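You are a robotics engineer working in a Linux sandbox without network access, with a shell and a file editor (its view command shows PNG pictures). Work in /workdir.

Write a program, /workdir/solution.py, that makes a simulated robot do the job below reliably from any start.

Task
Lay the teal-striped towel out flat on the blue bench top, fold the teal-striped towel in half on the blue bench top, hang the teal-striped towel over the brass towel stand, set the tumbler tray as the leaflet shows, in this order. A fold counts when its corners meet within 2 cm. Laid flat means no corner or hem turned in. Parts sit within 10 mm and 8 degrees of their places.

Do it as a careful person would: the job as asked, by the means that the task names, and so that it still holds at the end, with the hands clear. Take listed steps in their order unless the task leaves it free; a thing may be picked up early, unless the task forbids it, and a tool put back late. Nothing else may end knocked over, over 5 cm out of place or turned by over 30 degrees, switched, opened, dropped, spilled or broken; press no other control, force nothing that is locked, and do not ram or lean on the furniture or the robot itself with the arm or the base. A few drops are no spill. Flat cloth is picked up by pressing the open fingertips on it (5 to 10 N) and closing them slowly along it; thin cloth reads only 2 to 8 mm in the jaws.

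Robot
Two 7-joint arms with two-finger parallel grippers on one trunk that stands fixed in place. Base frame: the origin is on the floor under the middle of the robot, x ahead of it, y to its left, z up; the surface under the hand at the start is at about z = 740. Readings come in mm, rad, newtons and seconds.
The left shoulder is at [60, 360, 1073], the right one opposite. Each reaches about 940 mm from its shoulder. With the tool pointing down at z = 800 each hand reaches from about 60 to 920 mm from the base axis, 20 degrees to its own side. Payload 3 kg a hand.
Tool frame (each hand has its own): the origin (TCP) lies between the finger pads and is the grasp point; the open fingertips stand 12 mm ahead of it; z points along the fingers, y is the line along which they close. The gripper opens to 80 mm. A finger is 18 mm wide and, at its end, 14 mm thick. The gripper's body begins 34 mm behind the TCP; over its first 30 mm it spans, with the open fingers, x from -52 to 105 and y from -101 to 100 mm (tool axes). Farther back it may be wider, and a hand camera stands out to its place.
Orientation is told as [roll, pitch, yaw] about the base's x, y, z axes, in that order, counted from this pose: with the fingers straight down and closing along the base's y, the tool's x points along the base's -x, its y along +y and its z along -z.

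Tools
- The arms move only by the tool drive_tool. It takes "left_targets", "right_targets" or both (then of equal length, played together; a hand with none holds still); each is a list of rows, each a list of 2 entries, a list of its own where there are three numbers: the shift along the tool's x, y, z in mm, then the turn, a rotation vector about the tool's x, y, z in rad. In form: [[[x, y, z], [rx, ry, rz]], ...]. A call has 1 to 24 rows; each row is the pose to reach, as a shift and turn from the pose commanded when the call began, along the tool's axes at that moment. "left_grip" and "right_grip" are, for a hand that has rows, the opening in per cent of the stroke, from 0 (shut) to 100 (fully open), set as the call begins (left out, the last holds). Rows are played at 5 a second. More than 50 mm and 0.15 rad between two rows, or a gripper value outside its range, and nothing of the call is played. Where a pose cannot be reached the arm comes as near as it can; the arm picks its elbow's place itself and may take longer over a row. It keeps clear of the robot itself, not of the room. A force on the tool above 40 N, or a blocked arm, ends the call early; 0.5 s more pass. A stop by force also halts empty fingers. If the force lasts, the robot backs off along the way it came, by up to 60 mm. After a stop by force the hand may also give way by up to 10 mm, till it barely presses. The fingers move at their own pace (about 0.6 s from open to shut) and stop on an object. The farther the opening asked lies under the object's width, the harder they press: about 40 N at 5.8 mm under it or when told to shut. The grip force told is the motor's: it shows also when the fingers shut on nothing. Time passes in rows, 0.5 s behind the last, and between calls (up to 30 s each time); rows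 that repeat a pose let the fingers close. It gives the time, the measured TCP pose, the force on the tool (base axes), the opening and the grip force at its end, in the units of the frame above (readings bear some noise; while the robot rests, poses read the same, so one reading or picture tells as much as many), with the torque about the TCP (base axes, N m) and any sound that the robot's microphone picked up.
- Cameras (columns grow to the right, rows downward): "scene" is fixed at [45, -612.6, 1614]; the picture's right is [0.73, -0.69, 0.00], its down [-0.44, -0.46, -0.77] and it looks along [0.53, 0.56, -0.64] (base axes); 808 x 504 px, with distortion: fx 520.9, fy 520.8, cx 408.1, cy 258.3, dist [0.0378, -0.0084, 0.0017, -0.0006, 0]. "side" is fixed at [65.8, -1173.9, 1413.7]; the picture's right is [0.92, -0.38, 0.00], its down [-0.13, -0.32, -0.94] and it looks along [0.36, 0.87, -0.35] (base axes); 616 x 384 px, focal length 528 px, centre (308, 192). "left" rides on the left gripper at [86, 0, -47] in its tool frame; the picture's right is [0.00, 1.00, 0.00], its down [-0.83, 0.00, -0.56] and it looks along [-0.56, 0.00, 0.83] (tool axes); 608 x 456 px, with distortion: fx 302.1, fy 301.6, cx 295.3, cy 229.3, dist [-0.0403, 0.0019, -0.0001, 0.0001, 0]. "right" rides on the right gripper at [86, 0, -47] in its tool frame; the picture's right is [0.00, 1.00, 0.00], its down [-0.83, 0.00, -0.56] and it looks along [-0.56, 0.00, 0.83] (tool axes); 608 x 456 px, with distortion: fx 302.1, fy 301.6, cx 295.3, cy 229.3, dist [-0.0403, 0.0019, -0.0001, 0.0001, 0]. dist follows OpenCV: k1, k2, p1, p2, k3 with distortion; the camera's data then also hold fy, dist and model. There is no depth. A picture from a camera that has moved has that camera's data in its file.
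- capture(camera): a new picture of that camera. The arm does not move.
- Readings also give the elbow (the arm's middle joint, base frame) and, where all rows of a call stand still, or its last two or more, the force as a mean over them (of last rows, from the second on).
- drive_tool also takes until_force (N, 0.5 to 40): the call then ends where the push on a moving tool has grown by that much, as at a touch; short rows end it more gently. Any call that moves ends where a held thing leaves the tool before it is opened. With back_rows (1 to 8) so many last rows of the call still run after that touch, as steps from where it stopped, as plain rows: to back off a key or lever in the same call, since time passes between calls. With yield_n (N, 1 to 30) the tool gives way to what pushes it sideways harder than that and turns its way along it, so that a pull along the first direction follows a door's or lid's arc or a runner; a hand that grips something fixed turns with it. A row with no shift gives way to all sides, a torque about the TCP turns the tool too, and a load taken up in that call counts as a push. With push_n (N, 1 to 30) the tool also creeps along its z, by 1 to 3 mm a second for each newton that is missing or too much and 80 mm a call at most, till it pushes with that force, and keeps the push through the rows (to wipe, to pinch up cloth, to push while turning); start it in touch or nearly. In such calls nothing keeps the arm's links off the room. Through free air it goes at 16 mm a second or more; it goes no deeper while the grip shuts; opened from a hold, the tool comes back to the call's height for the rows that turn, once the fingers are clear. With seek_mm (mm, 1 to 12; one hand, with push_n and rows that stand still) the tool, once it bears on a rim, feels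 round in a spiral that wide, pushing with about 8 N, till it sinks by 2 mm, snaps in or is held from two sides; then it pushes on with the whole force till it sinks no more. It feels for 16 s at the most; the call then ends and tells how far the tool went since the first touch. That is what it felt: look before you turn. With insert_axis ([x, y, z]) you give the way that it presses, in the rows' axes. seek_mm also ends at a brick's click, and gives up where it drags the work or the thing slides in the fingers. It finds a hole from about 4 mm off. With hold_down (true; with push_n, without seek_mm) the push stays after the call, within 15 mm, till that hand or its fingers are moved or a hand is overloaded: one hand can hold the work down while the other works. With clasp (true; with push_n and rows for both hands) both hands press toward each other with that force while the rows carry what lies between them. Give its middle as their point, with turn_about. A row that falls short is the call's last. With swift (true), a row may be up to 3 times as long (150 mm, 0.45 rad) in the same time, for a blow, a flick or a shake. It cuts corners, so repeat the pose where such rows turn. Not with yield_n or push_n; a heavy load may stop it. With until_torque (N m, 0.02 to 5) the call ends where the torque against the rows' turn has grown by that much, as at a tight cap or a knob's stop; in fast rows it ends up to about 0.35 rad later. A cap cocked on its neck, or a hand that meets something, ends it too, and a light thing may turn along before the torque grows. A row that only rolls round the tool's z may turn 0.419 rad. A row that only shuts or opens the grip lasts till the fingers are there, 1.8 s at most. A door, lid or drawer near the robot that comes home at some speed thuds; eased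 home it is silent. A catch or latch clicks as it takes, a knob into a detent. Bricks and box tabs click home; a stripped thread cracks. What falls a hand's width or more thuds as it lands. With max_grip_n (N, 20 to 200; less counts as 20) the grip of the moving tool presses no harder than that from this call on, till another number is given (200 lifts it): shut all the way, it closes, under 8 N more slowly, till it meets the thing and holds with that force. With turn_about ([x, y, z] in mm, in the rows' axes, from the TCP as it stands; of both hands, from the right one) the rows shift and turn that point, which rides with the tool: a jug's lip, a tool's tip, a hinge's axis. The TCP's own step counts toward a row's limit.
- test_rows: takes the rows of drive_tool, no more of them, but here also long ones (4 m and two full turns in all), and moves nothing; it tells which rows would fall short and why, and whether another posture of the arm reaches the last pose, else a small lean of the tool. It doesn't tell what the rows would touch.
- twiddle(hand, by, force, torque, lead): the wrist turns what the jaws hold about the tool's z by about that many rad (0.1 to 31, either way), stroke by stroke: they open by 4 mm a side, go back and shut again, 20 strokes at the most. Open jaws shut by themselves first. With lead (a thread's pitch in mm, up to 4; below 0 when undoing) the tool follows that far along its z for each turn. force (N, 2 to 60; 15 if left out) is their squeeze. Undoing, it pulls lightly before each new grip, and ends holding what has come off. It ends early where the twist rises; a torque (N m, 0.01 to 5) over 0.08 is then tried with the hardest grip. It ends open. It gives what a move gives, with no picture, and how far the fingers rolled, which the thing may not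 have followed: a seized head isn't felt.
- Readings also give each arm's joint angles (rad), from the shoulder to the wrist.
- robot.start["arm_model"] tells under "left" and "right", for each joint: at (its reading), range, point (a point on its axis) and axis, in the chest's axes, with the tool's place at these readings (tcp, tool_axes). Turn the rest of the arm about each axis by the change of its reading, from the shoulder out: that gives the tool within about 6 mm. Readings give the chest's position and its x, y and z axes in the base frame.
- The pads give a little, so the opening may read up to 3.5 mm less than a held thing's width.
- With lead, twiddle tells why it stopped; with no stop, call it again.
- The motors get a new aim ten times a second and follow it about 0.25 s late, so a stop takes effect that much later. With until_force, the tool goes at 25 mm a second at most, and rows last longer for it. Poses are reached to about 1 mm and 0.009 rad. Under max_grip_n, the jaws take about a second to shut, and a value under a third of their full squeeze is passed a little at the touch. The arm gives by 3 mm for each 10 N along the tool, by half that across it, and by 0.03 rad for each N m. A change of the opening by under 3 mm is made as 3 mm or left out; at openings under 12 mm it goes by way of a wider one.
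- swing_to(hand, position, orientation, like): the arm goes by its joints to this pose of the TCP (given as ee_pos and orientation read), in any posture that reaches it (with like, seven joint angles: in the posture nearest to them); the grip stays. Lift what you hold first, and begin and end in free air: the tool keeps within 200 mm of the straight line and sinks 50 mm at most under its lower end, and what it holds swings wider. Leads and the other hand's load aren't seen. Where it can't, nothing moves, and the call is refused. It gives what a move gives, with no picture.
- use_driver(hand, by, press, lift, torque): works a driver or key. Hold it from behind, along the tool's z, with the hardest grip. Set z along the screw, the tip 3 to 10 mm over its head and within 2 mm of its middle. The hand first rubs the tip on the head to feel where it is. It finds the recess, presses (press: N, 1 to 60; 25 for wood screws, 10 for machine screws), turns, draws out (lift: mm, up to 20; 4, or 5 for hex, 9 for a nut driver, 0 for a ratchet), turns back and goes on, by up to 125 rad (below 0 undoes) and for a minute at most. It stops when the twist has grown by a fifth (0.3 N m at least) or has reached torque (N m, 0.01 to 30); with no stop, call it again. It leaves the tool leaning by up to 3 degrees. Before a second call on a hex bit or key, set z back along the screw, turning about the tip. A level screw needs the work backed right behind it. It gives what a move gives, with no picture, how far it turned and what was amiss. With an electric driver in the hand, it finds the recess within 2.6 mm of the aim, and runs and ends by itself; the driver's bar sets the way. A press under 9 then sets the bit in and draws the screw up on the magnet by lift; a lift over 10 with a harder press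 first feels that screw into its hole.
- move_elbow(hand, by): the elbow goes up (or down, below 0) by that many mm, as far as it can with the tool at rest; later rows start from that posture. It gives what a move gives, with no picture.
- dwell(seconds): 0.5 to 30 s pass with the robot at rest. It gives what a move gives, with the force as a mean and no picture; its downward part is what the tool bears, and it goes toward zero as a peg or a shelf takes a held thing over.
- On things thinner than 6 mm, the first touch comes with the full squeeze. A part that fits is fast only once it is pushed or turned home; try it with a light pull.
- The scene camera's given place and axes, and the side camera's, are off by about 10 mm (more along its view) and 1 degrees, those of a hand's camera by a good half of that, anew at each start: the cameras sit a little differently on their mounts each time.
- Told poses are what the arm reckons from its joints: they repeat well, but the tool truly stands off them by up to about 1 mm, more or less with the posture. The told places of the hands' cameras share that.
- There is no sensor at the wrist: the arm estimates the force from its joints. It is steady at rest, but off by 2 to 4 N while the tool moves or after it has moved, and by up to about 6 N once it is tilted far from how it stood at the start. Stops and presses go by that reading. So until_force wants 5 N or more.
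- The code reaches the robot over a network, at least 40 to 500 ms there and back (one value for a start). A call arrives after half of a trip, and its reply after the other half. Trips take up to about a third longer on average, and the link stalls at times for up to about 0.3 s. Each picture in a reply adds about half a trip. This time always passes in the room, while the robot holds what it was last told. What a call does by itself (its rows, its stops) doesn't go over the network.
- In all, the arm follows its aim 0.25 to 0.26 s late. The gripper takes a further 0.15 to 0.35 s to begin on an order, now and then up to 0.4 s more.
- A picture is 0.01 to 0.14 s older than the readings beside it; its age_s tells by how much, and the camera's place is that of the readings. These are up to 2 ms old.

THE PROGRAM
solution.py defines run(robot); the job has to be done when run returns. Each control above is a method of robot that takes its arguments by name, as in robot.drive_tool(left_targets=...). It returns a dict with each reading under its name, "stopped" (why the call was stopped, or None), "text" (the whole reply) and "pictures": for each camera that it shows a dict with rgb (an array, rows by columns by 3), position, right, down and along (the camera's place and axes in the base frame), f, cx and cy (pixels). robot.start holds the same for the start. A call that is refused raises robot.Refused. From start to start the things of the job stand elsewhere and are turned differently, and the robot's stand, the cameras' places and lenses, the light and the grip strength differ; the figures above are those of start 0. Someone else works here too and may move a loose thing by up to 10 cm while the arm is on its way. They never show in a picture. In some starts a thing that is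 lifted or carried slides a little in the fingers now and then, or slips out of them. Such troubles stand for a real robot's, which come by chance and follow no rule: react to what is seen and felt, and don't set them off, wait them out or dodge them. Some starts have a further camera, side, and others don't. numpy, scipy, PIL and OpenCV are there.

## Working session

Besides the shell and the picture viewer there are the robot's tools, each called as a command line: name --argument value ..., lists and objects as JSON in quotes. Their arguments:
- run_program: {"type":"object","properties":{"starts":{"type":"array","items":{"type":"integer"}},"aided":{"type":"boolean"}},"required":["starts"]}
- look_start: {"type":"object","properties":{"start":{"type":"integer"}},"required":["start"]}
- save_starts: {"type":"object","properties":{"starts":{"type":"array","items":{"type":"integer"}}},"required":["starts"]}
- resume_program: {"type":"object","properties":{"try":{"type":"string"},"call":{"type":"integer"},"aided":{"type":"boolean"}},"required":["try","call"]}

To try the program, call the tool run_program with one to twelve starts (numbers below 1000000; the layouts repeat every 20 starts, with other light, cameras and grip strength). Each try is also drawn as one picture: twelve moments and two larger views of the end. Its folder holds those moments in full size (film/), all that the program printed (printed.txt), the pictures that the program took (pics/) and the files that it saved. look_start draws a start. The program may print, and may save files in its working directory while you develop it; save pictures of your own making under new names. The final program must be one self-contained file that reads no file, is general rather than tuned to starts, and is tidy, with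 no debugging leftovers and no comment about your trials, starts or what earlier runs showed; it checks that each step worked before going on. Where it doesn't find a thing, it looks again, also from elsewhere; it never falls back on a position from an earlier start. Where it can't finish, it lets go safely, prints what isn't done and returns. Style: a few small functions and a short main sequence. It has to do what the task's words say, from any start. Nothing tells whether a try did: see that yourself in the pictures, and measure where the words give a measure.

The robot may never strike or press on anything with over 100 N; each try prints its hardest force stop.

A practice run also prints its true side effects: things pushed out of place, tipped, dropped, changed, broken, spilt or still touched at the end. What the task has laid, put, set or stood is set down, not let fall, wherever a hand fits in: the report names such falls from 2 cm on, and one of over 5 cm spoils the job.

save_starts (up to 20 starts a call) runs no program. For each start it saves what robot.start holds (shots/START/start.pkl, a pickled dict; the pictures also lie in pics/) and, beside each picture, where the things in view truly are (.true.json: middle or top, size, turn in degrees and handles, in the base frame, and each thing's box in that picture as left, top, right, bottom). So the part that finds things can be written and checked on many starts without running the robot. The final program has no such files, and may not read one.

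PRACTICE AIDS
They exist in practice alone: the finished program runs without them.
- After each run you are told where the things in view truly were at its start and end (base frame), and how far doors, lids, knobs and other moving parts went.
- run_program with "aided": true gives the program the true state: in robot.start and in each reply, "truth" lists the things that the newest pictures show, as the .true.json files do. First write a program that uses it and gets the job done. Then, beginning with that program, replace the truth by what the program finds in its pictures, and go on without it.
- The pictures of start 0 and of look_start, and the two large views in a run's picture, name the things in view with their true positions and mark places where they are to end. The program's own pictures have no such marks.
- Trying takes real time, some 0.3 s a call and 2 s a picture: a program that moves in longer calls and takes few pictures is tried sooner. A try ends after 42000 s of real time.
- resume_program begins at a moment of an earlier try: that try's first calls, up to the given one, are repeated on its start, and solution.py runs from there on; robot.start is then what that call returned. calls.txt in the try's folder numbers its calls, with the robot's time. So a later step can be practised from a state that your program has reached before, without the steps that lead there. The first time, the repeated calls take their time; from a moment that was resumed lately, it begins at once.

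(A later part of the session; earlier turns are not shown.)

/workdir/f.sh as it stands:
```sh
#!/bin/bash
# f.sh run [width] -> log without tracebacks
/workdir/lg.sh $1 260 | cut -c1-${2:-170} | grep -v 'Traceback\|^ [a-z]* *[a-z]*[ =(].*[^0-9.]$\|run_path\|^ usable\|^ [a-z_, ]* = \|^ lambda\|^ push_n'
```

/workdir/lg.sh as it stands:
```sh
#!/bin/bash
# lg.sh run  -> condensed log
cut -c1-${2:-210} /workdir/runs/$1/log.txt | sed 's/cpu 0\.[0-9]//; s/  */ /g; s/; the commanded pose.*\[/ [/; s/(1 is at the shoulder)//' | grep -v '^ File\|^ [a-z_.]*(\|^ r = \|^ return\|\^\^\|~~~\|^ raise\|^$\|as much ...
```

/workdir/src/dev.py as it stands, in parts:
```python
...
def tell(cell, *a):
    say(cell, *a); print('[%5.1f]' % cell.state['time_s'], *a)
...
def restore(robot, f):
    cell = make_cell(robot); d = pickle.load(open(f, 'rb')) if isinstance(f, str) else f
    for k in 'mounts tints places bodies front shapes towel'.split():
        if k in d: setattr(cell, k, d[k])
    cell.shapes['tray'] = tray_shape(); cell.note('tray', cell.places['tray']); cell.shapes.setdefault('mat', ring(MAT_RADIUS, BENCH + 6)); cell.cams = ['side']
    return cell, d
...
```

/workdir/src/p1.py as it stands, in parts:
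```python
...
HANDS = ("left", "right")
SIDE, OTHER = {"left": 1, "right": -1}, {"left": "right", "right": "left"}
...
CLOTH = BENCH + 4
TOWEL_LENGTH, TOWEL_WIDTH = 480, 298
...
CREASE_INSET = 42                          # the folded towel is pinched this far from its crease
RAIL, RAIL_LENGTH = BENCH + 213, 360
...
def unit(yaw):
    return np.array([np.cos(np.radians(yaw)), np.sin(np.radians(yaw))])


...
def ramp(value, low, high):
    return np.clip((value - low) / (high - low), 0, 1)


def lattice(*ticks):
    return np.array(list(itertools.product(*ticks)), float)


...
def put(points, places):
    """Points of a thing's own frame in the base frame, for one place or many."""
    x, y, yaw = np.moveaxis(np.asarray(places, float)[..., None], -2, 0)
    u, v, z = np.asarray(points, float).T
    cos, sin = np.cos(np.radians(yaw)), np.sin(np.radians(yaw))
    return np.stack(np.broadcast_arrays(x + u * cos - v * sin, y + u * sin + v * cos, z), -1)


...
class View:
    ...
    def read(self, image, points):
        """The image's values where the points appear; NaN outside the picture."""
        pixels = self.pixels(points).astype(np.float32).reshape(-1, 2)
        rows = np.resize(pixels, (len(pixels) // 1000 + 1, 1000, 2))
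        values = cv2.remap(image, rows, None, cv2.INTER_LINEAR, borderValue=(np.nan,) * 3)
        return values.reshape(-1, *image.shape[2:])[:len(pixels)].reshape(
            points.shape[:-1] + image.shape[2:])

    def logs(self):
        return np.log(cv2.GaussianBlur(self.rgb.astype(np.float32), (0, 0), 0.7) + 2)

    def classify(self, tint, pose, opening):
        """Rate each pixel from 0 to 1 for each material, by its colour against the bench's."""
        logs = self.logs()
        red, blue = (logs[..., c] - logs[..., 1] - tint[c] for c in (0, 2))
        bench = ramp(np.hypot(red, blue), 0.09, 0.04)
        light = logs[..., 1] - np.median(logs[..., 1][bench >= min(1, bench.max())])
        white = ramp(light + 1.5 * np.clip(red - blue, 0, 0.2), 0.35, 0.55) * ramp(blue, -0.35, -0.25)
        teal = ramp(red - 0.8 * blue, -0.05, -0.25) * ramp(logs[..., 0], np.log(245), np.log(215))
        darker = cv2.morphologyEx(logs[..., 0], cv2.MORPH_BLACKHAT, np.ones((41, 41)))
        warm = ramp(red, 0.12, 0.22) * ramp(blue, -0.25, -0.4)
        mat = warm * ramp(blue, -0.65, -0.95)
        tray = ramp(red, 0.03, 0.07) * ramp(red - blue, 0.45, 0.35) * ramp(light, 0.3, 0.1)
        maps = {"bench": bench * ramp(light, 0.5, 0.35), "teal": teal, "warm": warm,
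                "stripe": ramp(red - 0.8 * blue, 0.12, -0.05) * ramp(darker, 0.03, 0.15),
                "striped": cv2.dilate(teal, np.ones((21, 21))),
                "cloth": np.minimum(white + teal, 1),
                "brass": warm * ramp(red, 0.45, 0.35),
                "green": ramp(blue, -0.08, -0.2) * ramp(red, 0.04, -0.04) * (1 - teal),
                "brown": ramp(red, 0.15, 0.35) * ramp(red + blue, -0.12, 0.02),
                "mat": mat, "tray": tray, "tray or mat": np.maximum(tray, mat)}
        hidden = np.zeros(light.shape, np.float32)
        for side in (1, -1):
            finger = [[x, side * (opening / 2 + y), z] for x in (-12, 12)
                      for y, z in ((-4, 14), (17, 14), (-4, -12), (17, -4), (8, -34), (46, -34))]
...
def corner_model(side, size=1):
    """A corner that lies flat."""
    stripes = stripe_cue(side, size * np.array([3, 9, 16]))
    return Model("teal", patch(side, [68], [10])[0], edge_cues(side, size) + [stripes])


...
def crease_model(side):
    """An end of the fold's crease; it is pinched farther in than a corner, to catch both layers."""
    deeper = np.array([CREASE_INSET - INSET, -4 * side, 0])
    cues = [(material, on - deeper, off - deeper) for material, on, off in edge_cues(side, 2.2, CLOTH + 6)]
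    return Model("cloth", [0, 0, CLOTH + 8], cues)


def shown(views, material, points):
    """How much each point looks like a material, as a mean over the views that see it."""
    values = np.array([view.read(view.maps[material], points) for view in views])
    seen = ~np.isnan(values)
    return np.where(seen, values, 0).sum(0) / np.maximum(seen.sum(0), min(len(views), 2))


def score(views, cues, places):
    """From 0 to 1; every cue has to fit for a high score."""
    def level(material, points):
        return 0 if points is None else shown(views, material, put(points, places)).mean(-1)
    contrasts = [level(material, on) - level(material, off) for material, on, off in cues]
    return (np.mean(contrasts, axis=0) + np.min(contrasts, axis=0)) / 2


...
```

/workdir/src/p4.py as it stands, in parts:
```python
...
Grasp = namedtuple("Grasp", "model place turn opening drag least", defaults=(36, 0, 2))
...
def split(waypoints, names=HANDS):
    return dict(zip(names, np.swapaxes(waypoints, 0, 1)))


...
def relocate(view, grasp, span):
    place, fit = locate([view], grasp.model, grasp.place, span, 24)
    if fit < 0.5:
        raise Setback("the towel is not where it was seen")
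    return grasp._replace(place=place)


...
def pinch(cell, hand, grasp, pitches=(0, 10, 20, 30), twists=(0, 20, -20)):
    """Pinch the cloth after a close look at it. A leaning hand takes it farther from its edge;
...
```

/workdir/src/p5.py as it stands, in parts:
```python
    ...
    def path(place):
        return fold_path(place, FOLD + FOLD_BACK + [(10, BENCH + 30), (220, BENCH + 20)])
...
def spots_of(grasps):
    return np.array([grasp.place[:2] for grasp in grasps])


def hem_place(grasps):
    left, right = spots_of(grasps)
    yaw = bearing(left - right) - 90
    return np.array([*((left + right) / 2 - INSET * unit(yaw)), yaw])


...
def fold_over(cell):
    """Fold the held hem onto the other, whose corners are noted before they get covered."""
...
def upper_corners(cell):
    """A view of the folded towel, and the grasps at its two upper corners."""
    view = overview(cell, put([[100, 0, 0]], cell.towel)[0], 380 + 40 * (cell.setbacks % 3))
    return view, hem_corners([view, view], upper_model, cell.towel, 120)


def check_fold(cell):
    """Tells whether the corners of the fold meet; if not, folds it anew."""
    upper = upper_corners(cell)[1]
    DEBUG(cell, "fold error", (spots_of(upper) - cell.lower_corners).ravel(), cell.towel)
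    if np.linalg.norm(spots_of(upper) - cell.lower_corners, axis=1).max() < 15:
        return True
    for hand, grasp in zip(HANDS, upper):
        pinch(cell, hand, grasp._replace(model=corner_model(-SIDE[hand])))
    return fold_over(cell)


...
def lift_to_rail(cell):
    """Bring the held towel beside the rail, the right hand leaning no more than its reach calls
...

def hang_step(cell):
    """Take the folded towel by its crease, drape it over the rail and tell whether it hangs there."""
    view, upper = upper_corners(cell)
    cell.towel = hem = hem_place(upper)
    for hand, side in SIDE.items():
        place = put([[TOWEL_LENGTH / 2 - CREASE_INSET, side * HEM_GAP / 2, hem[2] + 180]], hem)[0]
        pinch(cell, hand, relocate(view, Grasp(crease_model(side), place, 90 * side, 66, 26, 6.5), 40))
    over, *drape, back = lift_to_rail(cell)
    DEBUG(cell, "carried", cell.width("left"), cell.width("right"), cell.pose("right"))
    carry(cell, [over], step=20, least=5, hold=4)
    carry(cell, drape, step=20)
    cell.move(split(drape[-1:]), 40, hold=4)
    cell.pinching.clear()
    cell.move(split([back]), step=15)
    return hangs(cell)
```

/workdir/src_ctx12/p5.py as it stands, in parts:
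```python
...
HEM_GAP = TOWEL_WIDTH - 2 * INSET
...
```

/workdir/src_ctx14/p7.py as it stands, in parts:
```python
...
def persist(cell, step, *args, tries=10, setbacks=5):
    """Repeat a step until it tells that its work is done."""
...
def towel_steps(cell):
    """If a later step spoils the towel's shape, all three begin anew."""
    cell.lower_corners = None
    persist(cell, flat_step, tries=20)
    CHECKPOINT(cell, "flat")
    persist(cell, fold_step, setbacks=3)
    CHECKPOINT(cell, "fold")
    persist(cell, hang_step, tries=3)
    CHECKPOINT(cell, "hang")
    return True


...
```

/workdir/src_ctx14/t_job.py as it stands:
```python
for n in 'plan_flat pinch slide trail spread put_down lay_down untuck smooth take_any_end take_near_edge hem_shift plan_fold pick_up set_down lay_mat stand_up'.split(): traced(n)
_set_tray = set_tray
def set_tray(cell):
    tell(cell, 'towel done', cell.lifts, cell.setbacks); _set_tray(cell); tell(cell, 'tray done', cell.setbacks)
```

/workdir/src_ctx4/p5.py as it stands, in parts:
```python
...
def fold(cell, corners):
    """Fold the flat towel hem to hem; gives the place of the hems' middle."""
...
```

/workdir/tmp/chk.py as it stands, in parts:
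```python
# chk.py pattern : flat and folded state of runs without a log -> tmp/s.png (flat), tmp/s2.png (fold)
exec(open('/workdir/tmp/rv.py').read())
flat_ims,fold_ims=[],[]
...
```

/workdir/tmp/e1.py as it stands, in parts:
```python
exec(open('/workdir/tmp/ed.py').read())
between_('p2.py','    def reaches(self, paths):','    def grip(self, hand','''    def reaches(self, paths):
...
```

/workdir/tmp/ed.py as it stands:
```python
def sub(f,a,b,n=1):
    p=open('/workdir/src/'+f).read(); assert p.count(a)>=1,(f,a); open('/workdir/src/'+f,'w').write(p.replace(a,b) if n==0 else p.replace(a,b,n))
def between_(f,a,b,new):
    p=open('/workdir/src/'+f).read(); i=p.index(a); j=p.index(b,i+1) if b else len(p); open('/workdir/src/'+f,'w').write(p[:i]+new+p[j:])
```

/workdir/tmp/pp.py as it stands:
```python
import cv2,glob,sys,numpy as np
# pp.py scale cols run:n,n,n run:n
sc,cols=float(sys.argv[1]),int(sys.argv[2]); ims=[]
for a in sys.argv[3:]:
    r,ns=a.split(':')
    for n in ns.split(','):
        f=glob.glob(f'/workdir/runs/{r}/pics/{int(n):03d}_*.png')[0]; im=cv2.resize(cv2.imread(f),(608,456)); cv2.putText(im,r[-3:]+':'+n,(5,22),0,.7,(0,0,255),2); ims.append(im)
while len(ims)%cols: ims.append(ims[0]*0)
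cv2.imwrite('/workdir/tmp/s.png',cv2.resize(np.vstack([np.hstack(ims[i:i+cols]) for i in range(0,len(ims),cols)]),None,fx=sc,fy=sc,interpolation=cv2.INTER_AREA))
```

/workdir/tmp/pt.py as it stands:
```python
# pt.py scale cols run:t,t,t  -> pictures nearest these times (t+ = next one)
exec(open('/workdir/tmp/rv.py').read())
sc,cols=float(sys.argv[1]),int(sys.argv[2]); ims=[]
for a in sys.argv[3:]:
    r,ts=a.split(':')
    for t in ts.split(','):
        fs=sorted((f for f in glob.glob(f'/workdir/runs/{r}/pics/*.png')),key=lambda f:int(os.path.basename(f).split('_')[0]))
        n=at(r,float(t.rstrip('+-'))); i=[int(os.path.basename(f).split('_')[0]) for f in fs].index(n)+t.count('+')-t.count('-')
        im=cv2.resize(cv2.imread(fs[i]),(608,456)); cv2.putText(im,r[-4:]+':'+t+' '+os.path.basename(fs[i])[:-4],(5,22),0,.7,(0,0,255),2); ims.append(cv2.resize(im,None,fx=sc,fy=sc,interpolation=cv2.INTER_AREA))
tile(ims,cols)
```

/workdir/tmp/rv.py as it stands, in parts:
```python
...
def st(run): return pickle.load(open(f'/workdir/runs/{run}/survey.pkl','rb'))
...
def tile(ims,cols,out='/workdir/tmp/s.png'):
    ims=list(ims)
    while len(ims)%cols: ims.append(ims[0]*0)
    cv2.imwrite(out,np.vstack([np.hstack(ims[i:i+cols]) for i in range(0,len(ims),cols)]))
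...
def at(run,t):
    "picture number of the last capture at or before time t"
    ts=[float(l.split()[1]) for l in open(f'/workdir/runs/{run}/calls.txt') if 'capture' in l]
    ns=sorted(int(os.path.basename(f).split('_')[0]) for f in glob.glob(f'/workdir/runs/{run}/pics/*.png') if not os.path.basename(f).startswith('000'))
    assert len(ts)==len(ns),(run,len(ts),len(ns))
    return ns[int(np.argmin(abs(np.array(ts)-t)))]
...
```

```bash
cd /workdir && grep capture runs/111_start1211/calls.txt | awk '$2>150 && $2<282 {printf "%s ",$2}'; python3 tmp/pt.py 0.8 3 111_start1211:150,186,203,207,237,245.5,268,272,274.5
```

```text
156.4 156.6 156.8 156.9 157.1 159.5 165.5 177.4 178.7 187.1 187.2 187.4 187.5 188.9 189.1 189.3 211.8 215.8 227.7 229.4 237.8 238.0 238.2 238.3 246.2 246.4 246.5 246.7 269.9 274.3 274.5 274.6 274.8 277.6 277.7 277.9 
```

View /workdir/tmp/s.png

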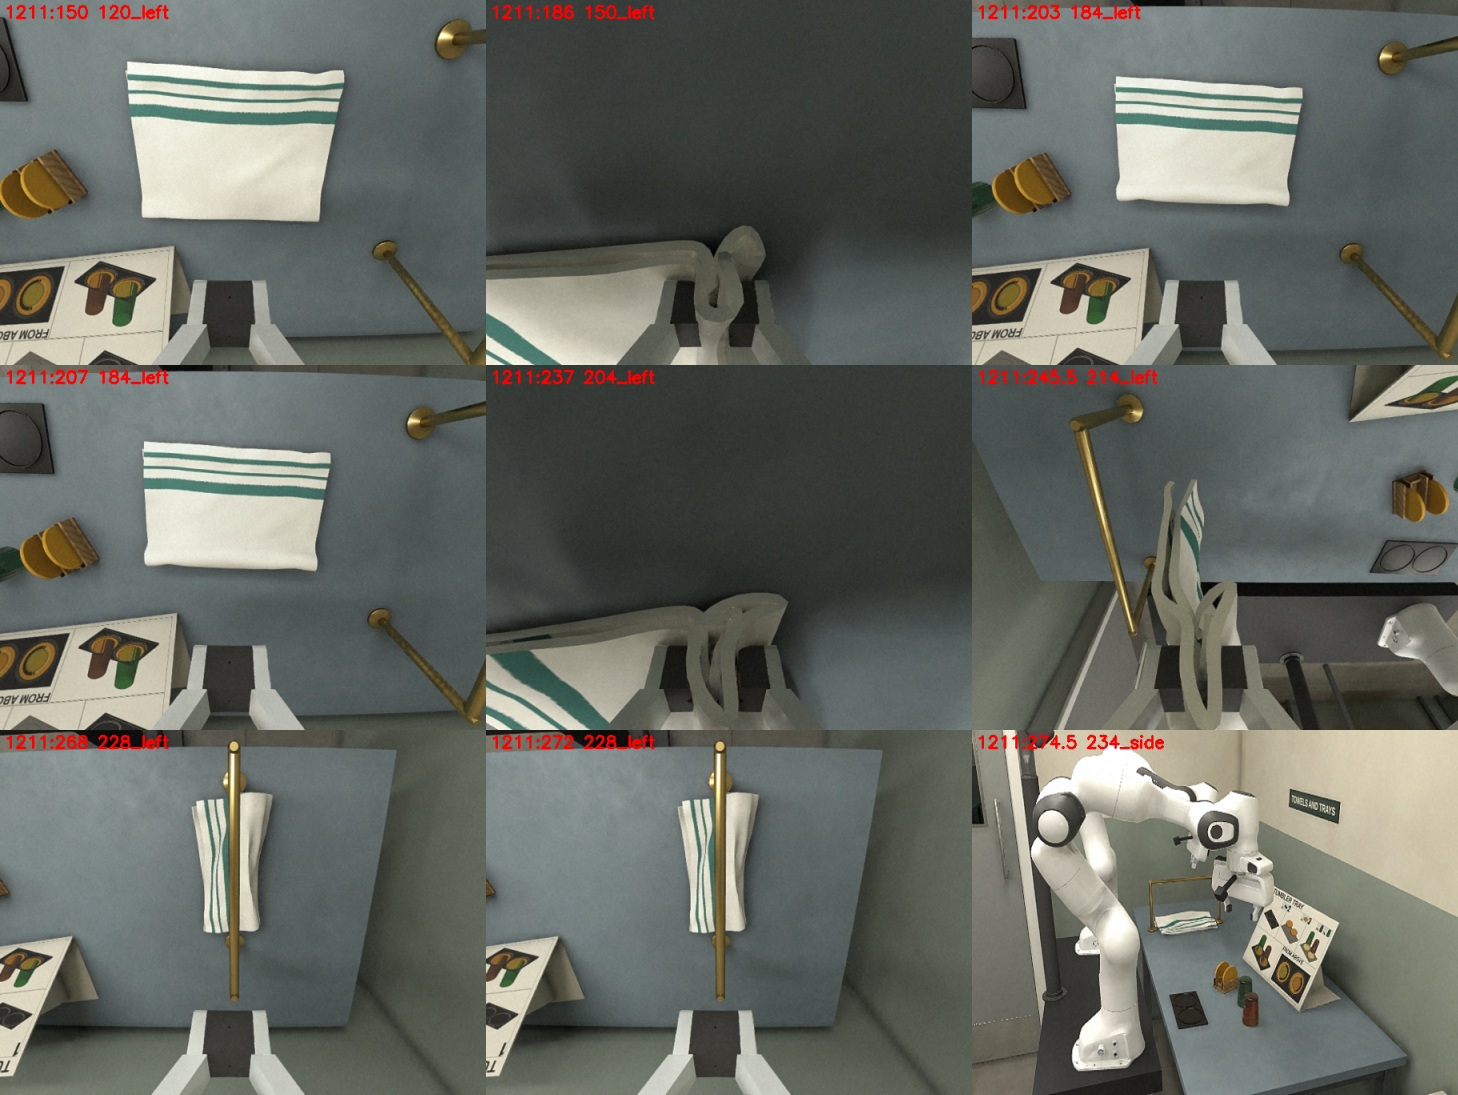

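```bash
cd /workdir && cat > tmp/cr.py <<'E'
import glob,re,numpy as np,sys
np.set_printoptions(precision=0,suppress=True,linewidth=200)
A=lambda s:np.array(s.split(),float)
for f in sorted(glob.glob('runs/*/log.txt')):
    if int(f[5:8])<int(sys.argv[1]): continue
    G=[];seen=[];last=None;missed=0
    for l in open(f):
        m=re.match(r' +locate cloth \[(.*?)\] (40|60) -> \[(.*?)\] ([\d.]+)',l)
        if m:
            if len(G)==2: G,seen=[],[]
            g,p=A(m[1]),A(m[3]); u=np.array([np.cos(np.radians(g[2])),np.sin(np.radians(g[2]))]); G.append(g); seen.append((p-g)[:2]@u); k=0 if len(G)==1 else k
        if G and '] missed' in l: missed+=1
        m=re.match(r'\[ *([\d.]+)\] pinch \w+ +L \[(.*?)\] ([\d.]+) R \[(.*?)\] ([\d.]+)',l)
        if m and len(G)==2 and min(float(m[3]),float(m[5]))>1 and max(float(m[3]),float(m[5]))<30:
            print(f[5:-8],m[1],'seen short',np.array(seen),'hands short',np.array([(A(m[i])[:2]-G[0][:2])@u-26 for i in (2,4)]),m[3],m[5],'missed',missed); G,seen,missed=[],[],0
        if '] hangs' in l and float(l.split()[-1])<0.9: print('   ',l.strip())
E
python3 tmp/cr.py 88; python3 - <<'E'
import glob,json,numpy as np
for f in sorted(glob.glob('/workdir/runs/111*/joints.txt')):
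    print(f[14:27],[round(np.degrees(d['right'][2][0])) for d in map(json.loads,open(f)) if 'lift_to_rail' in d['where']])
E
```

```text
088_start712 335.6 seen short [-1. -4.] hands short [-1. -6.] 10.6 8.7 missed 0
088_start713 188.1 seen short [-4. -3.] hands short [-3. -3.] 10.5 10.5 missed 0
088_start714 302.6 seen short [-5. -7.] hands short [-3. -5.] 11.4 10.1 missed 0
088_start715 191.6 seen short [-5. -5.] hands short [-2. -3.] 10.8 8.1 missed 0
088_start716 218.9 seen short [-2. -6.] hands short [-4. -8.] 10.4 11.2 missed 0
088_start717 182.9 seen short [ 0. -6.] hands short [ 0. -9.] 10.9 9.6 missed 0
088_start718 218.2 seen short [-5. -6.] hands short [-5. -6.] 11.0 13.1 missed 0
088_start719 205.0 seen short [-6. -4.] hands short [-7. -9.] 12.8 10.1 missed 0
088_start720 247.3 seen short [-4. -5.] hands short [-3. -5.] 12.0 11.4 missed 0
088_start721 285.4 seen short [-3. -1.] hands short [-3. -0.] 11.8 12.7 missed 0
088_start729 206.1 seen short [-2. -0.] hands short [-2.  1.] 12.9 12.9 missed 0
088_start731 180.8 seen short [-4. -6.] hands short [-2. -4.] 11.2 12.0 missed 0
    [213.8] hangs -0.29
096_start1000 219.3 seen short [-4. -3.] hands short [-5. -3.] 12.2 12.8 missed 0
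096_start1001 767.1 seen short [-4.  6.] hands short [-6. -1.] 10.5 10.0 missed 0
096_start1002 181.2 seen short [-5. -6.] hands short [-4. -4.] 12.7 14.0 missed 0
096_start1003 231.8 seen short [-3. -6.] hands short [ 0. -5.] 12.5 13.7 missed 0
096_start1004 167.8 seen short [-6. -4.] hands short [-5. -7.] 10.0 8.5 missed 0
096_start1005 270.0 seen short [-4. -7.] hands short [-3. -8.] 11.1 9.2 missed 0
096_start1006 207.9 seen short [-4. -4.] hands short [-2. -5.] 11.2 11.0 missed 0
096_start1007 259.4 seen short [-3. 10.] hands short [0. 6.] 9.9 10.4 missed 0
096_start1008 821.8 seen short [-0. -3.] hands short [ 0. -6.] 11.3 12.1 missed 0
096_start1009 1313.5 seen short [-4. -5.] hands short [-2. -4.] 12.2 11.6 missed 0
096_start1010 191.5 seen short [-1. -1.] hands short [-4. -3.] 11.0 12.5 missed 0
096_start1011 934.0 seen short [-4. -5.] hands short [ 1. -0.] 13.2 14.1 missed 0
105_start1100 262.4 seen short [-5. -4.] hands short [-8. -9.] 10.1 9.7 missed 0
105_start1101 197.0 seen short [-4.  2.] hands short [-9. -3.] 10.6 12.5 missed 0
105_start1103 245.8 seen short [-3. -5.] hands short [-5. -5.] 9.2 12.4 missed 0
105_start1103 736.3 seen short [5. 6.] hands short [ 3. -1.] 12.4 12.8 missed 0
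105_start1105 237.7 seen short [-2. -4.] hands short [ -4. -10.] 8.6 8.9 missed 0
105_start1108 229.3 seen short [-5. -5.] hands short [-7. -7.] 9.4 10.5 missed 0
105_start1109 548.0 seen short [ 4. -4.] hands short [ 1. -4.] 11.9 11.6 missed 0
105_start1111 194.7 seen short [-3. -5.] hands short [-1. -6.] 10.7 9.0 missed 0
    [231.5] hangs 0.84
105_start1112 184.7 seen short [-5. -2.] hands short [-5. -3.] 8.4 11.2 missed 0
105_start1114 189.4 seen short [-3. -4.] hands short [-1. -8.] 10.7 9.6 missed 0
105_start1116 264.8 seen short [-4. -3.] hands short [-6. -8.] 8.6 9.5 missed 0
105_start1117 201.6 seen short [-6. -6.] hands short [-4. -8.] 9.9 8.7 missed 0
105_start1119 719.6 seen short [-2. -4.] hands short [-1. -5.] 8.7 9.3 missed 0
109_start1212 241.5 seen short [ 3. -0.] hands short [ 1. -3.] 12.6 12.8 missed 0
109_start1213 221.0 seen short [-3. -1.] hands short [-4. -3.] 9.9 13.3 missed 0
109_start1214 181.9 seen short [-4. -6.] hands short [-1. -4.] 12.5 12.8 missed 0
109_start1215 242.4 seen short [-6. -3.] hands short [-4. -4.] 12.3 12.9 missed 0
109_start1216 188.5 seen short [-3. -6.] hands short [-3. -5.] 8.5 10.3 missed 0
109_start1217 172.2 seen short [-1. -5.] hands short [-3. -7.] 12.5 11.8 missed 0
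109_start1218 219.8 seen short [-1. -3.] hands short [-0. -3.] 8.5 10.2 missed 0
109_start1219 510.1 seen short [-3. -4.] hands short [-2. -1.] 10.2 10.6 missed 0
109_start1223 197.1 seen short [-2. -5.] hands short [-2. -3.] 9.6 9.9 missed 0
109_start1225 221.9 seen short [-4. -7.] hands short [ -3. -11.] 8.5 9.0 missed 0
109_start1229 197.0 seen short [-1.  6.] hands short [-5. -2.] 10.8 13.2 missed 0
109_start1231 209.0 seen short [-3.  0.] hands short [-6. -5.] 9.3 13.5 missed 0
111_start1200 198.1 seen short [ 1. -2.] hands short [-1. -2.] 12.6 13.7 missed 0
111_start1201 260.6 seen short [-5. -2.] hands short [-7. -3.] 9.2 10.9 missed 0
111_start1202 176.7 seen short [-3. -7.] hands short [-3. -8.] 10.5 11.2 missed 0
111_start1203 374.0 seen short [-5.  1.] hands short [-6. -4.] 13.3 12.7 missed 0
111_start1204 183.3 seen short [-6. -7.] hands short [-5. -5.] 9.9 12.7 missed 0
111_start1205 228.5 seen short [2. 1.] hands short [-0.  6.] 12.5 11.6 missed 0
111_start1206 250.1 seen short [-0. -1.] hands short [-4. -2.] 11.4 12.5 missed 0
111_start1207 204.3 seen short [-6. -3.] hands short [-2. -4.] 11.8 10.7 missed 0
111_start1208 203.7 seen short [-2. -6.] hands short [-7. -9.] 8.7 9.3 missed 0
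111_start1209 209.0 seen short [-6. -4.] hands short [-3.  3.] 10.8 7.7 missed 0
111_start1210 200.0 seen short [-3. -1.] hands short [-6. -7.] 9.7 11.3 missed 0
111_start1211 186.9 seen short [-6. -3.] hands short [-10.  -6.] 9.3 9.9 missed 0
111_start1211 237.7 seen short [31. 39.] hands short [27. 30.] 16.0 9.9 missed 0
    [269.8] hangs -0.00
111_start1211 918.7 seen short [-4.  5.] hands short [-3. -4.] 10.6 9.9 missed 0
111_start1200 [11, 32]
111_start1201 [18, 45]
111_start1202 [11, 32]
111_start1203 [36, 75]
111_start1204 [24, 60]
111_start1205 [12, 32]
111_start1206 [12, 32]
111_start1207 [11, 32]
111_start1208 [11, 32]
111_start1209 [18, 45]
111_start1210 [11, 32]
111_start1211 [18, 45, 18, 45]
```

```bash
cd /workdir && python3 - <<'E'
exec(open('/workdir/tmp/ed.py').read())
sub('p5.py','''def check_fold(cell):''','''def refold(cell, upper):
    for hand, grasp in zip(HANDS, upper):
        pinch(cell, hand, grasp._replace(model=corner_model(-SIDE[hand])))
    fold_over(cell)


def check_fold(cell):''')
sub('p5.py','''        return True
    for hand, grasp in zip(HANDS, upper):
        pinch(cell, hand, grasp._replace(model=corner_model(-SIDE[hand])))
    return fold_over(cell)
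''','''        return True
    return refold(cell, upper)
''')
between_('p5.py','def hang_step(cell):','    over, *drape, back = lift_to_rail(cell)','''def crease_ends(view, hem):
    """The grasps at the left and right end of the crease; None if it is so crumpled that the
    towel would hang out of balance."""
    along = TOWEL_LENGTH / 2 - CREASE_INSET
    guesses = put([[along, side * HEM_GAP / 2, hem[2] + 180] for side in (1, -1)], hem)
    ends = [relocate(view, Grasp(crease_model(side), guess, 90 * side, 66, 26, 6.5), 60)
            for side, guess in zip((1, -1), guesses)]
    return ends if min((spots_of(ends) - hem[:2]) @ unit(hem[2])) > along - 18 else None


def hang_step(cell):
    """Take the folded towel by its crease, drape it over the rail and tell whether it hangs there."""
    view, upper = upper_corners(cell)
    cell.towel = hem_place(upper)
    ends = crease_ends(view, cell.towel)
    if not ends:
        refold(cell, upper)
        return persist(cell, fold_step, setbacks=3)
    for hand, grasp in zip(HANDS, ends):
        pinch(cell, hand, grasp)
''')
sub('p7.py','persist(cell, hang_step, tries=3)','persist(cell, hang_step, tries=5, setbacks=3)')
E
sed -n '/^def refold/,/^def fold_step/p; /^def crease_ends/,$p' src/p5.py; ./f.sh 088_start731 200 | grep -v "locate\|posture" | awk '/CHECKPOINT fold/{p=1} p' | head -12; python3 tmp/pt.py 0.8 2 088_start731:213.8 105_start1111:231.5; ./make.sh src/dev.py src/t_job.py
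```

```text
def refold(cell, upper):
    for hand, grasp in zip(HANDS, upper):
        pinch(cell, hand, grasp._replace(model=corner_model(-SIDE[hand])))
    fold_over(cell)


def check_fold(cell):
    """Tells whether the corners of the fold meet; if not, folds it anew."""
    upper = upper_corners(cell)[1]
    DEBUG(cell, "fold error", (spots_of(upper) - cell.lower_corners).ravel(), cell.towel)
    if np.linalg.norm(spots_of(upper) - cell.lower_corners, axis=1).max() < 15:
        return True
    return refold(cell, upper)


def fold_step(cell):
def crease_ends(view, hem):
    """The grasps at the left and right end of the crease; None if it is so crumpled that the
    towel would hang out of balance."""
    along = TOWEL_LENGTH / 2 - CREASE_INSET
    guesses = put([[along, side * HEM_GAP / 2, hem[2] + 180] for side in (1, -1)], hem)
    ends = [relocate(view, Grasp(crease_model(side), guess, 90 * side, 66, 26, 6.5), 60)
            for side, guess in zip((1, -1), guesses)]
    return ends if min((spots_of(ends) - hem[:2]) @ unit(hem[2])) > along - 18 else None


def hang_step(cell):
    """Take the folded towel by its crease, drape it over the rail and tell whether it hangs there."""
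    view, upper = upper_corners(cell)
    cell.towel = hem_place(upper)
    ends = crease_ends(view, cell.towel)
    if not ends:
        refold(cell, upper)
        return persist(cell, fold_step, setbacks=3)
    for hand, grasp in zip(HANDS, ends):
        pinch(cell, hand, grasp)
    over, *drape, back = lift_to_rail(cell)
    DEBUG(cell, "carried", cell.width("left"), cell.width("right"), cell.pose("right"))
    carry(cell, [over], step=20, least=5, hold=4)
    carry(cell, drape, step=20)
    cell.move(split(drape[-1:]), 40, hold=4)
    cell.pinching.clear()
    cell.move(split([back]), step=15)
    return hangs(cell)
[153.3] CHECKPOINT fold
[167.3] pinch left L [494. 292. 759. 0. 0. -95.] 11.2 R [ 420. -450. 1120. -0. -0. 33.] 80.0 
[180.8] pinch right L [494. 292. 759. 0. 0. -95.] 11.2 R [487. 34. 759. -0. -0. 92.] 12.0 
[219.3] hangs 1.00
[219.3] CHECKPOINT hang
[221.6] towel done ['corners'] 0
 search tray or mat -> [ 304.5 -231.1 87.4] 0.84
[234.5] pick_up mat L [ 420. 450. 1120. 0. 0. -32.] 80.0 R [ 475. -109. 921. 0. 0. 23.] 5.0 
[240.9] set_down L [ 420. 450. 1120. 0. 0. -32.] 80.0 R [ 308. -287. 800. 43. 0. 30.] 5.0 
[246.7] lay_mat L [ 421. 449. 1120. 0. 0. -32.] 80.0 R [ 316. -303. 878. 43. 0. 30.] 76.0 
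 search tray or mat -> [ 303.9 -231.2 88. ] 0.84
 search tray or mat -> [ 304.9 -231.1 87.5] 0.85
1876 solution.py
```

View /workdir/tmp/s.png

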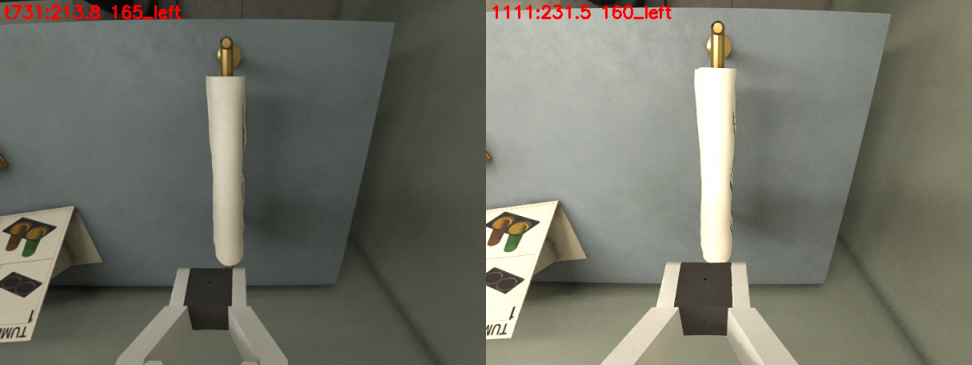

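```bash
cd /workdir && cat > tmp/h1.py <<'E'
exec(open('/workdir/tmp/rv.py').read())
run='105_start1111'; v=view(run,160,0); S=st(run)['places']['stand']
on, off = lattice(range(-100, 101, 20), [0], [RAIL + 10]), lattice(range(-120, 121, 20), (-130, -90, 90), [CLOTH])
print(shown([v],'cloth',put(on,S)),shown([v],'cloth',put(off,S)).reshape(-1,3).T)
tile([v.rgb[...,::-1],cv2.cvtColor((np.nan_to_num(v.maps['cloth'])*255).astype('u1'),cv2.COLOR_GRAY2BGR)],2)
E
python3 tmp/h1.py; grep -h "\] hangs" runs/*/log.txt | awk '{print $NF}' | sort | uniq -c; awk '$2>199 && $2<213' runs/111_start1211/calls.txt | tr '\n' ';'
```

```text
[0.7 0.7 0.8 0.8 0.8 0.8 0.8 1.  1.  1.  1. ] [[0. 0. 0. 0. 0. 0. 0. 0. 0. 0. 0. 0. 0.]
 [0. 0. 0. 0. 0. 0. 0. 0. 0. 0. 0. 0. 0.]
 [0. 0. 0. 0. 0. 0. 0. 0. 0. 0. 0. 0. 0.]]
      1 -0.00
      1 -0.29
      1 0.84
     17 0.91
      1 0.95
      2 0.97
    247 1.00
151 200.3 s drive_tool;152 202.0 s drive_tool;153 202.1 s test_rows;154 205.5 s drive_tool;155 207.8 s swing_to;156 207.9 s test_rows;157 211.7 s drive_tool;158 211.8 s capture;159 212.1 s test_rows;
```

View /workdir/tmp/s.png

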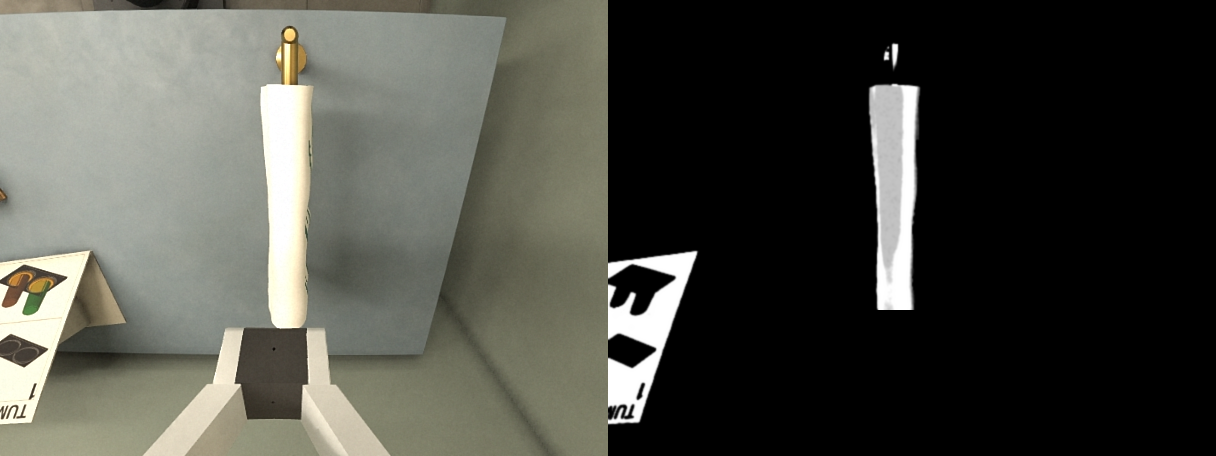

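```bash
cd /workdir && python3 - <<'E'
exec(open('/workdir/tmp/ed.py').read())
sub('p1.py','''        teal = ramp(red - 0.8''','''        glare = ramp(logs[..., 1], np.log(240), np.log(252)) * ramp(blue, -0.35, -0.25)
        teal = ramp(red - 0.8''')
sub('p1.py','np.minimum(white + teal, 1)','np.minimum(white + glare + teal, 1)')
sub('p5.py','''    on, off = lattice(range(-100, 101, 20), [0], [RAIL + 10]), lattice(range(-120, 121, 20), (-130, -90, 90), [CLOTH])
''','''    on = lattice(range(-100, 101, 20), (-5, 0, 5), [RAIL + 10])
    off = lattice(range(-120, 121, 20), (-130, -90, 90), [CLOTH])
''')
E
cat > tmp/h2.py <<'E'
exec(open('/workdir/tmp/rv.py').read())
on, off = lattice(range(-100, 101, 20), (-5,0,5), [RAIL + 10]), lattice(range(-120, 121, 20), (-130, -90, 90), [CLOTH])
n=0
for f in sorted(glob.glob('/workdir/runs/*/log.txt')):
    run=f.split('/')[-2]
    if int(run[:3])<81 or not os.path.exists(f[:-7]+'survey.pkl'): continue
    for m in re.finditer(r'\[ *([\d.]+)\] hangs (\S+)',open(f).read()):
        try: v=view(run,at(run,float(m[1])-.05),0)
        except Exception as e: continue
        s=score([v],[('cloth',on,off)],st(run)['places']['stand']); n+=1
        if s<0.98 or float(m[2])<0.98: print(run,m[1],m[2],'%.2f'%s)
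print(n)
E
python3 tmp/h2.py
cat > src/t.py <<'E'
def run(robot):
    cell, d = restore(robot, '/workdir/runs/111_start1211/fold.pkl'); cell.setbacks = 1
    try: persist(cell, hang_step, tries=5, setbacks=3); tell(cell, 'HUNG')
    except Setback as e: tell(cell, 'FAILED', e)
E
./make.sh src/dev.py src/t_job.py src/t.py
```

```text
081_start703 259.9 0.97 1.00
081_start703 417.2 0.97 1.00
081_start708 678.2 0.91 0.91
091_start853 213.8 -0.29 -0.29
091_start867 263.1 0.91 0.91
096_start1001 1050.4 0.91 0.91
096_start1003 270.7 0.91 1.00
096_start1003 463.6 0.91 1.00
105_start1111 231.5 0.84 1.00
109_start1218 252.5 0.91 0.91
109_start1218 440.5 0.91 0.91
111_start1211 269.8 -0.00 0.00
142
1882 solution.py
```

resume_program --try "111_start1211" --call 155

```text
start 1211: the program ran to its end; ended at 330 s after 72 calls; force stops 0; side effects: none; picture: runs/112_start1211/film.png
truly, at the start (base frame, mm): 
truly, at the end (base frame, mm): 
[281.9] SETBACK a corner of the hem stays turned in hang_step>refold>fold_over>lay_lower_half
[320.4] SETBACK the towel is not where it was seen hang_step>upper_corners>hem_corners>relocate
[326.3] SETBACK the towel is not where it was seen hang_step>upper_corners>hem_corners>relocate
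[329.6] FAILED the towel is not where it was seen
```

```bash
cd /workdir && cp solution_final_107.py solution.py; ./f.sh 112_start1211 200 | grep -v "posture" | head -50; grep capture runs/112_start1211/calls.txt | awk '{printf "%s ",$2}' | tail -c 300; ls runs/112_start1211/pics | grep png | tr '\n' ' '; echo; ./f.sh 091_start853 200 | grep -v "locate\|posture" | awk '/CHECKPOINT fold/{p=1} p' | head -8;  ./f.sh 091_start853 200 | grep -B12 "hangs -" | grep -v posture
```

```text
 locate teal [346. 304. 1.] 120 -> [346.2 299.9 -3.6] 0.91
 locate teal [349. 46. 1.] 120 -> [331.3 40.1 -2.5] 0.95
 locate cloth [524. 289. 177.] 60 -> [484.4 295.3 180.6] 0.89
 locate cloth [509. 31. 177.] 60 -> [478.3 26.7 172. ] 0.91
 locate teal [346. 300. -4.] 30 -> [346.8 296.3 -5.3] 0.99
[221.5] touch 6.6 [ 0. 20.]
[228.8] pinch left L [350. 287. 760. 0. 20. -95.] 8.0 R [ 420. -450. 1120. 0. -0. 33.] 80.0 
 locate teal [331. 40. -2.] 30 -> [330.7 43.1 -0.8] 0.82
[237.4] touch 7.4 [-1. -0.]
[241.2] pinch right L [350. 287. 761. 0. 20. -95.] 3.8 R [332. 45. 760. -1. -1. 89.] 7.0 
[241.2] plan_fold [320. 165. 0.] L [350. 287. 761. 0. 20. -95.] 3.8 R [332. 45. 760. -1. -1. 89.] 7.0 
 locate teal [340. 294. 0.] 60 -> [410.3 218.3 21.3] 0.08
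[254.8] plan_fold [320. 165. 0.] L [436. 291. 859. 0. 0. -90.] 3.8 R [437. 37. 860. 0. 0. 90.] 4.8 
 locate teal [340. 294. 0.] 60 -> [410.2 217.9 25.9] 0.08
[268.4] plan_fold [320. 165. 0.] L [436. 290. 859. -0. 0. -90.] 3.8 R [437. 37. 859. 0. 0. 90.] 4.8 
 locate teal [340. 294. 0.] 60 -> [409.7 216.8 18.8] 0.08
[281.9] SETBACK a corner of the hem stays turned in hang_step>refold>fold_over>lay_lower_half
[302.1] put_down L [329. 276. 808. 0. 0. -90.] 43.8 R [330. 25. 812. -0. -0. 90.] 43.8 
[302.1] lay_down L [329. 276. 808. 0. 0. -90.] 43.8 R [330. 25. 812. -0. -0. 90.] 43.8 
 locate teal [400. 279. 0.] 120 -> [320.6 167.3 21.8] 0.19
[320.4] SETBACK the towel is not where it was seen hang_step>upper_corners>hem_corners>relocate
[323.7] lay_down L [ 391. 150. 1117. 0. 2. 0.] 0.0 R [ 421. -449. 1121. 0. 0. 33.] 79.7 
 locate teal [400. 279. 0.] 120 -> [317.8 182.5 22.6] 0.20
[326.3] SETBACK the towel is not where it was seen hang_step>upper_corners>hem_corners>relocate
[329.6] lay_down L [ 459. 150. 1048. 0. 9. 0.] 0.0 R [ 420. -450. 1120. -0. -0. 32.] 79.7 
[329.6] FAILED the towel is not where it was seen
 9.0 17.3 22.6 40.3 42.0 77.4 77.8 78.0 78.1 78.3 81.1 97.2 100.0 114.0 141.1 141.3 156.4 156.6 156.8 156.9 157.1 159.5 165.5 177.4 178.7 187.1 187.2 187.4 187.5 188.9 189.1 189.3 212.9 216.8 232.4 254.9 255.1 268.4 268.6 282.0 282.2 282.4 282.6 282.7 320.5 320.7 320.9 321.0 326.4 326.6 326.8 327.0 187_left.png 190_left.png 198_right.png 210_left.png 211_right.png 218_left.png 219_right.png 226_left.png 227_right.png 228_side.png 229_left.png 230_right.png 248_left.png 249_side.png 250_left.png 251_right.png 257_left.png 258_side.png 259_left.png 260_right.png 
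[156.3] CHECKPOINT fold
[213.8] hangs -0.29
[144.1] lower [396. 114. 0.] [387. 123. 0.] [3. 3.] 254.0
 locate teal [407. 252. 0.] 120 -> [404. 253.9 2.7] 0.85
 locate teal [408. -6. 0.] 120 -> [393.2 -5.1 -9.5] 0.95
[156.3] fold error [ -3. 4. -15. -2.]
[156.3] CHECKPOINT fold
 locate teal [407. 252. 0.] 120 -> [404. 253.4 2.6] 0.87
 locate teal [408. -6. 0.] 120 -> [393. -5.3 -9.2] 0.94
 locate cloth [582. 245. 178.] 40 -> [584.9 254.5 182.7] 0.99
 locate cloth [585. 255. 183.] 30 -> [583. 248.7 175.9] 1.00
 locate cloth [571. -12. 178.] 40 -> [576.7 -15.1 175.7] 0.99
 locate cloth [577. -15. 176.] 30 -> [575.2 -6.6 185.6] 0.99
[213.8] hangs -0.29
```

```bash
cd /workdir && python3 tmp/pp.py 0.8 3 112_start1211:190,210,211,228,248,249; cp tmp/s.png tmp/s2.png; cat runs/091_start853/printed.txt | head -20; grep -v "locate\|posture" runs/091_start853/log.txt | cut -c1-200 | head -30
```

```text
853 -15 (75,)
[156.3] fold error [ -3.   4. -15.  -2.]
[217.2] SETBACK the towel is not where it was seen hang_step>upper_corners>hem_corners>relocate
[222.4] SETBACK the towel is not where it was seen hang_step>upper_corners>hem_corners>relocate
Traceback (most recent call last):
  File "solution.py", line 1787, in run
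    persist(cell, survey); CHECKPOINT(cell, 'survey'); towel_steps(cell)
                                                       ~~~~~~~~~~~^^^^^^
  File "solution.py", line 1650, in towel_steps
    persist(cell, hang_step, tries=3)
    ~~~~~~~^^^^^^^^^^^^^^^^^^^^^^^^^^
  File "solution.py", line 1640, in persist
    raise Setback(reason)
<run_path>.Setback: the towel is not where it was seen
[  8.2] CHECKPOINT survey
[ 17.5] flat [0.89, 0.79, 0.49, 0.44] [300. 309. 309. 300.] [435. 200. 455.  -0. 524. 188. 476.  -7.]
[ 69.5] flat [0.88, 0.93, 0.86, 0.87] [10. 18. 18.  6.] [ 427.  339.  433.  -91.  681.  334.  685. -105.]
[ 69.5] blunt [ 5. 12.  5.  6.]
[ 85.0] flat [0.89, 0.94, 0.87, 0.84] [1. 1. 1. 1.] [ 425.  333.  421. -108.  682.  332.  678. -109.]
[ 85.0] blunt [4. 6. 4. 4.]
[ 85.0] CHECKPOINT flat
[144.1] lower [396. 114.   0.] [387. 123.   0.] [3. 3.] 254.0
[156.3] fold error [ -3.   4. -15.  -2.]
[156.3] CHECKPOINT fold
    [179.9] stop/sound: stopped in row 12 (right hand): the force on the tool changed by as much as was asked; the commanded pose now lies on the row's line, as far along as the tool got []
[213.8] hangs -0.29
[217.2] Traceback (most recent call last):
  File "solution.py", line 1632, in persist
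    if step(cell, *args):
       ~~~~^^^^^^^^^^^^^
  File "solution.py", line 1384, in hang_step
    view, upper = upper_corners(cell)
                  ~~~~~~~~~~~~~^^^^^^
  File "solution.py", line 1308, in upper_corners
    return view, hem_corners([view, view], cell.towel, 120)
                 ~~~~~~~~~~~^^^^^^^^^^^^^^^^^^^^^^^^^^^^^^^
  File "solution.py", line 1262, in hem_corners
            ~~~~~~~~^^^^^^^^^^^^^^^^^^^^^^^^^^^^^^^^^^^^^^^^^^^^^^^^^^^^^^^^^
    raise Setback("the towel is not where it was seen")
<run_path>.Setback: the towel is not where it was seen

[222.4] Traceback (most recent call last):
  File "solution.py", line 1632, in persist
    if step(cell, *args):
```

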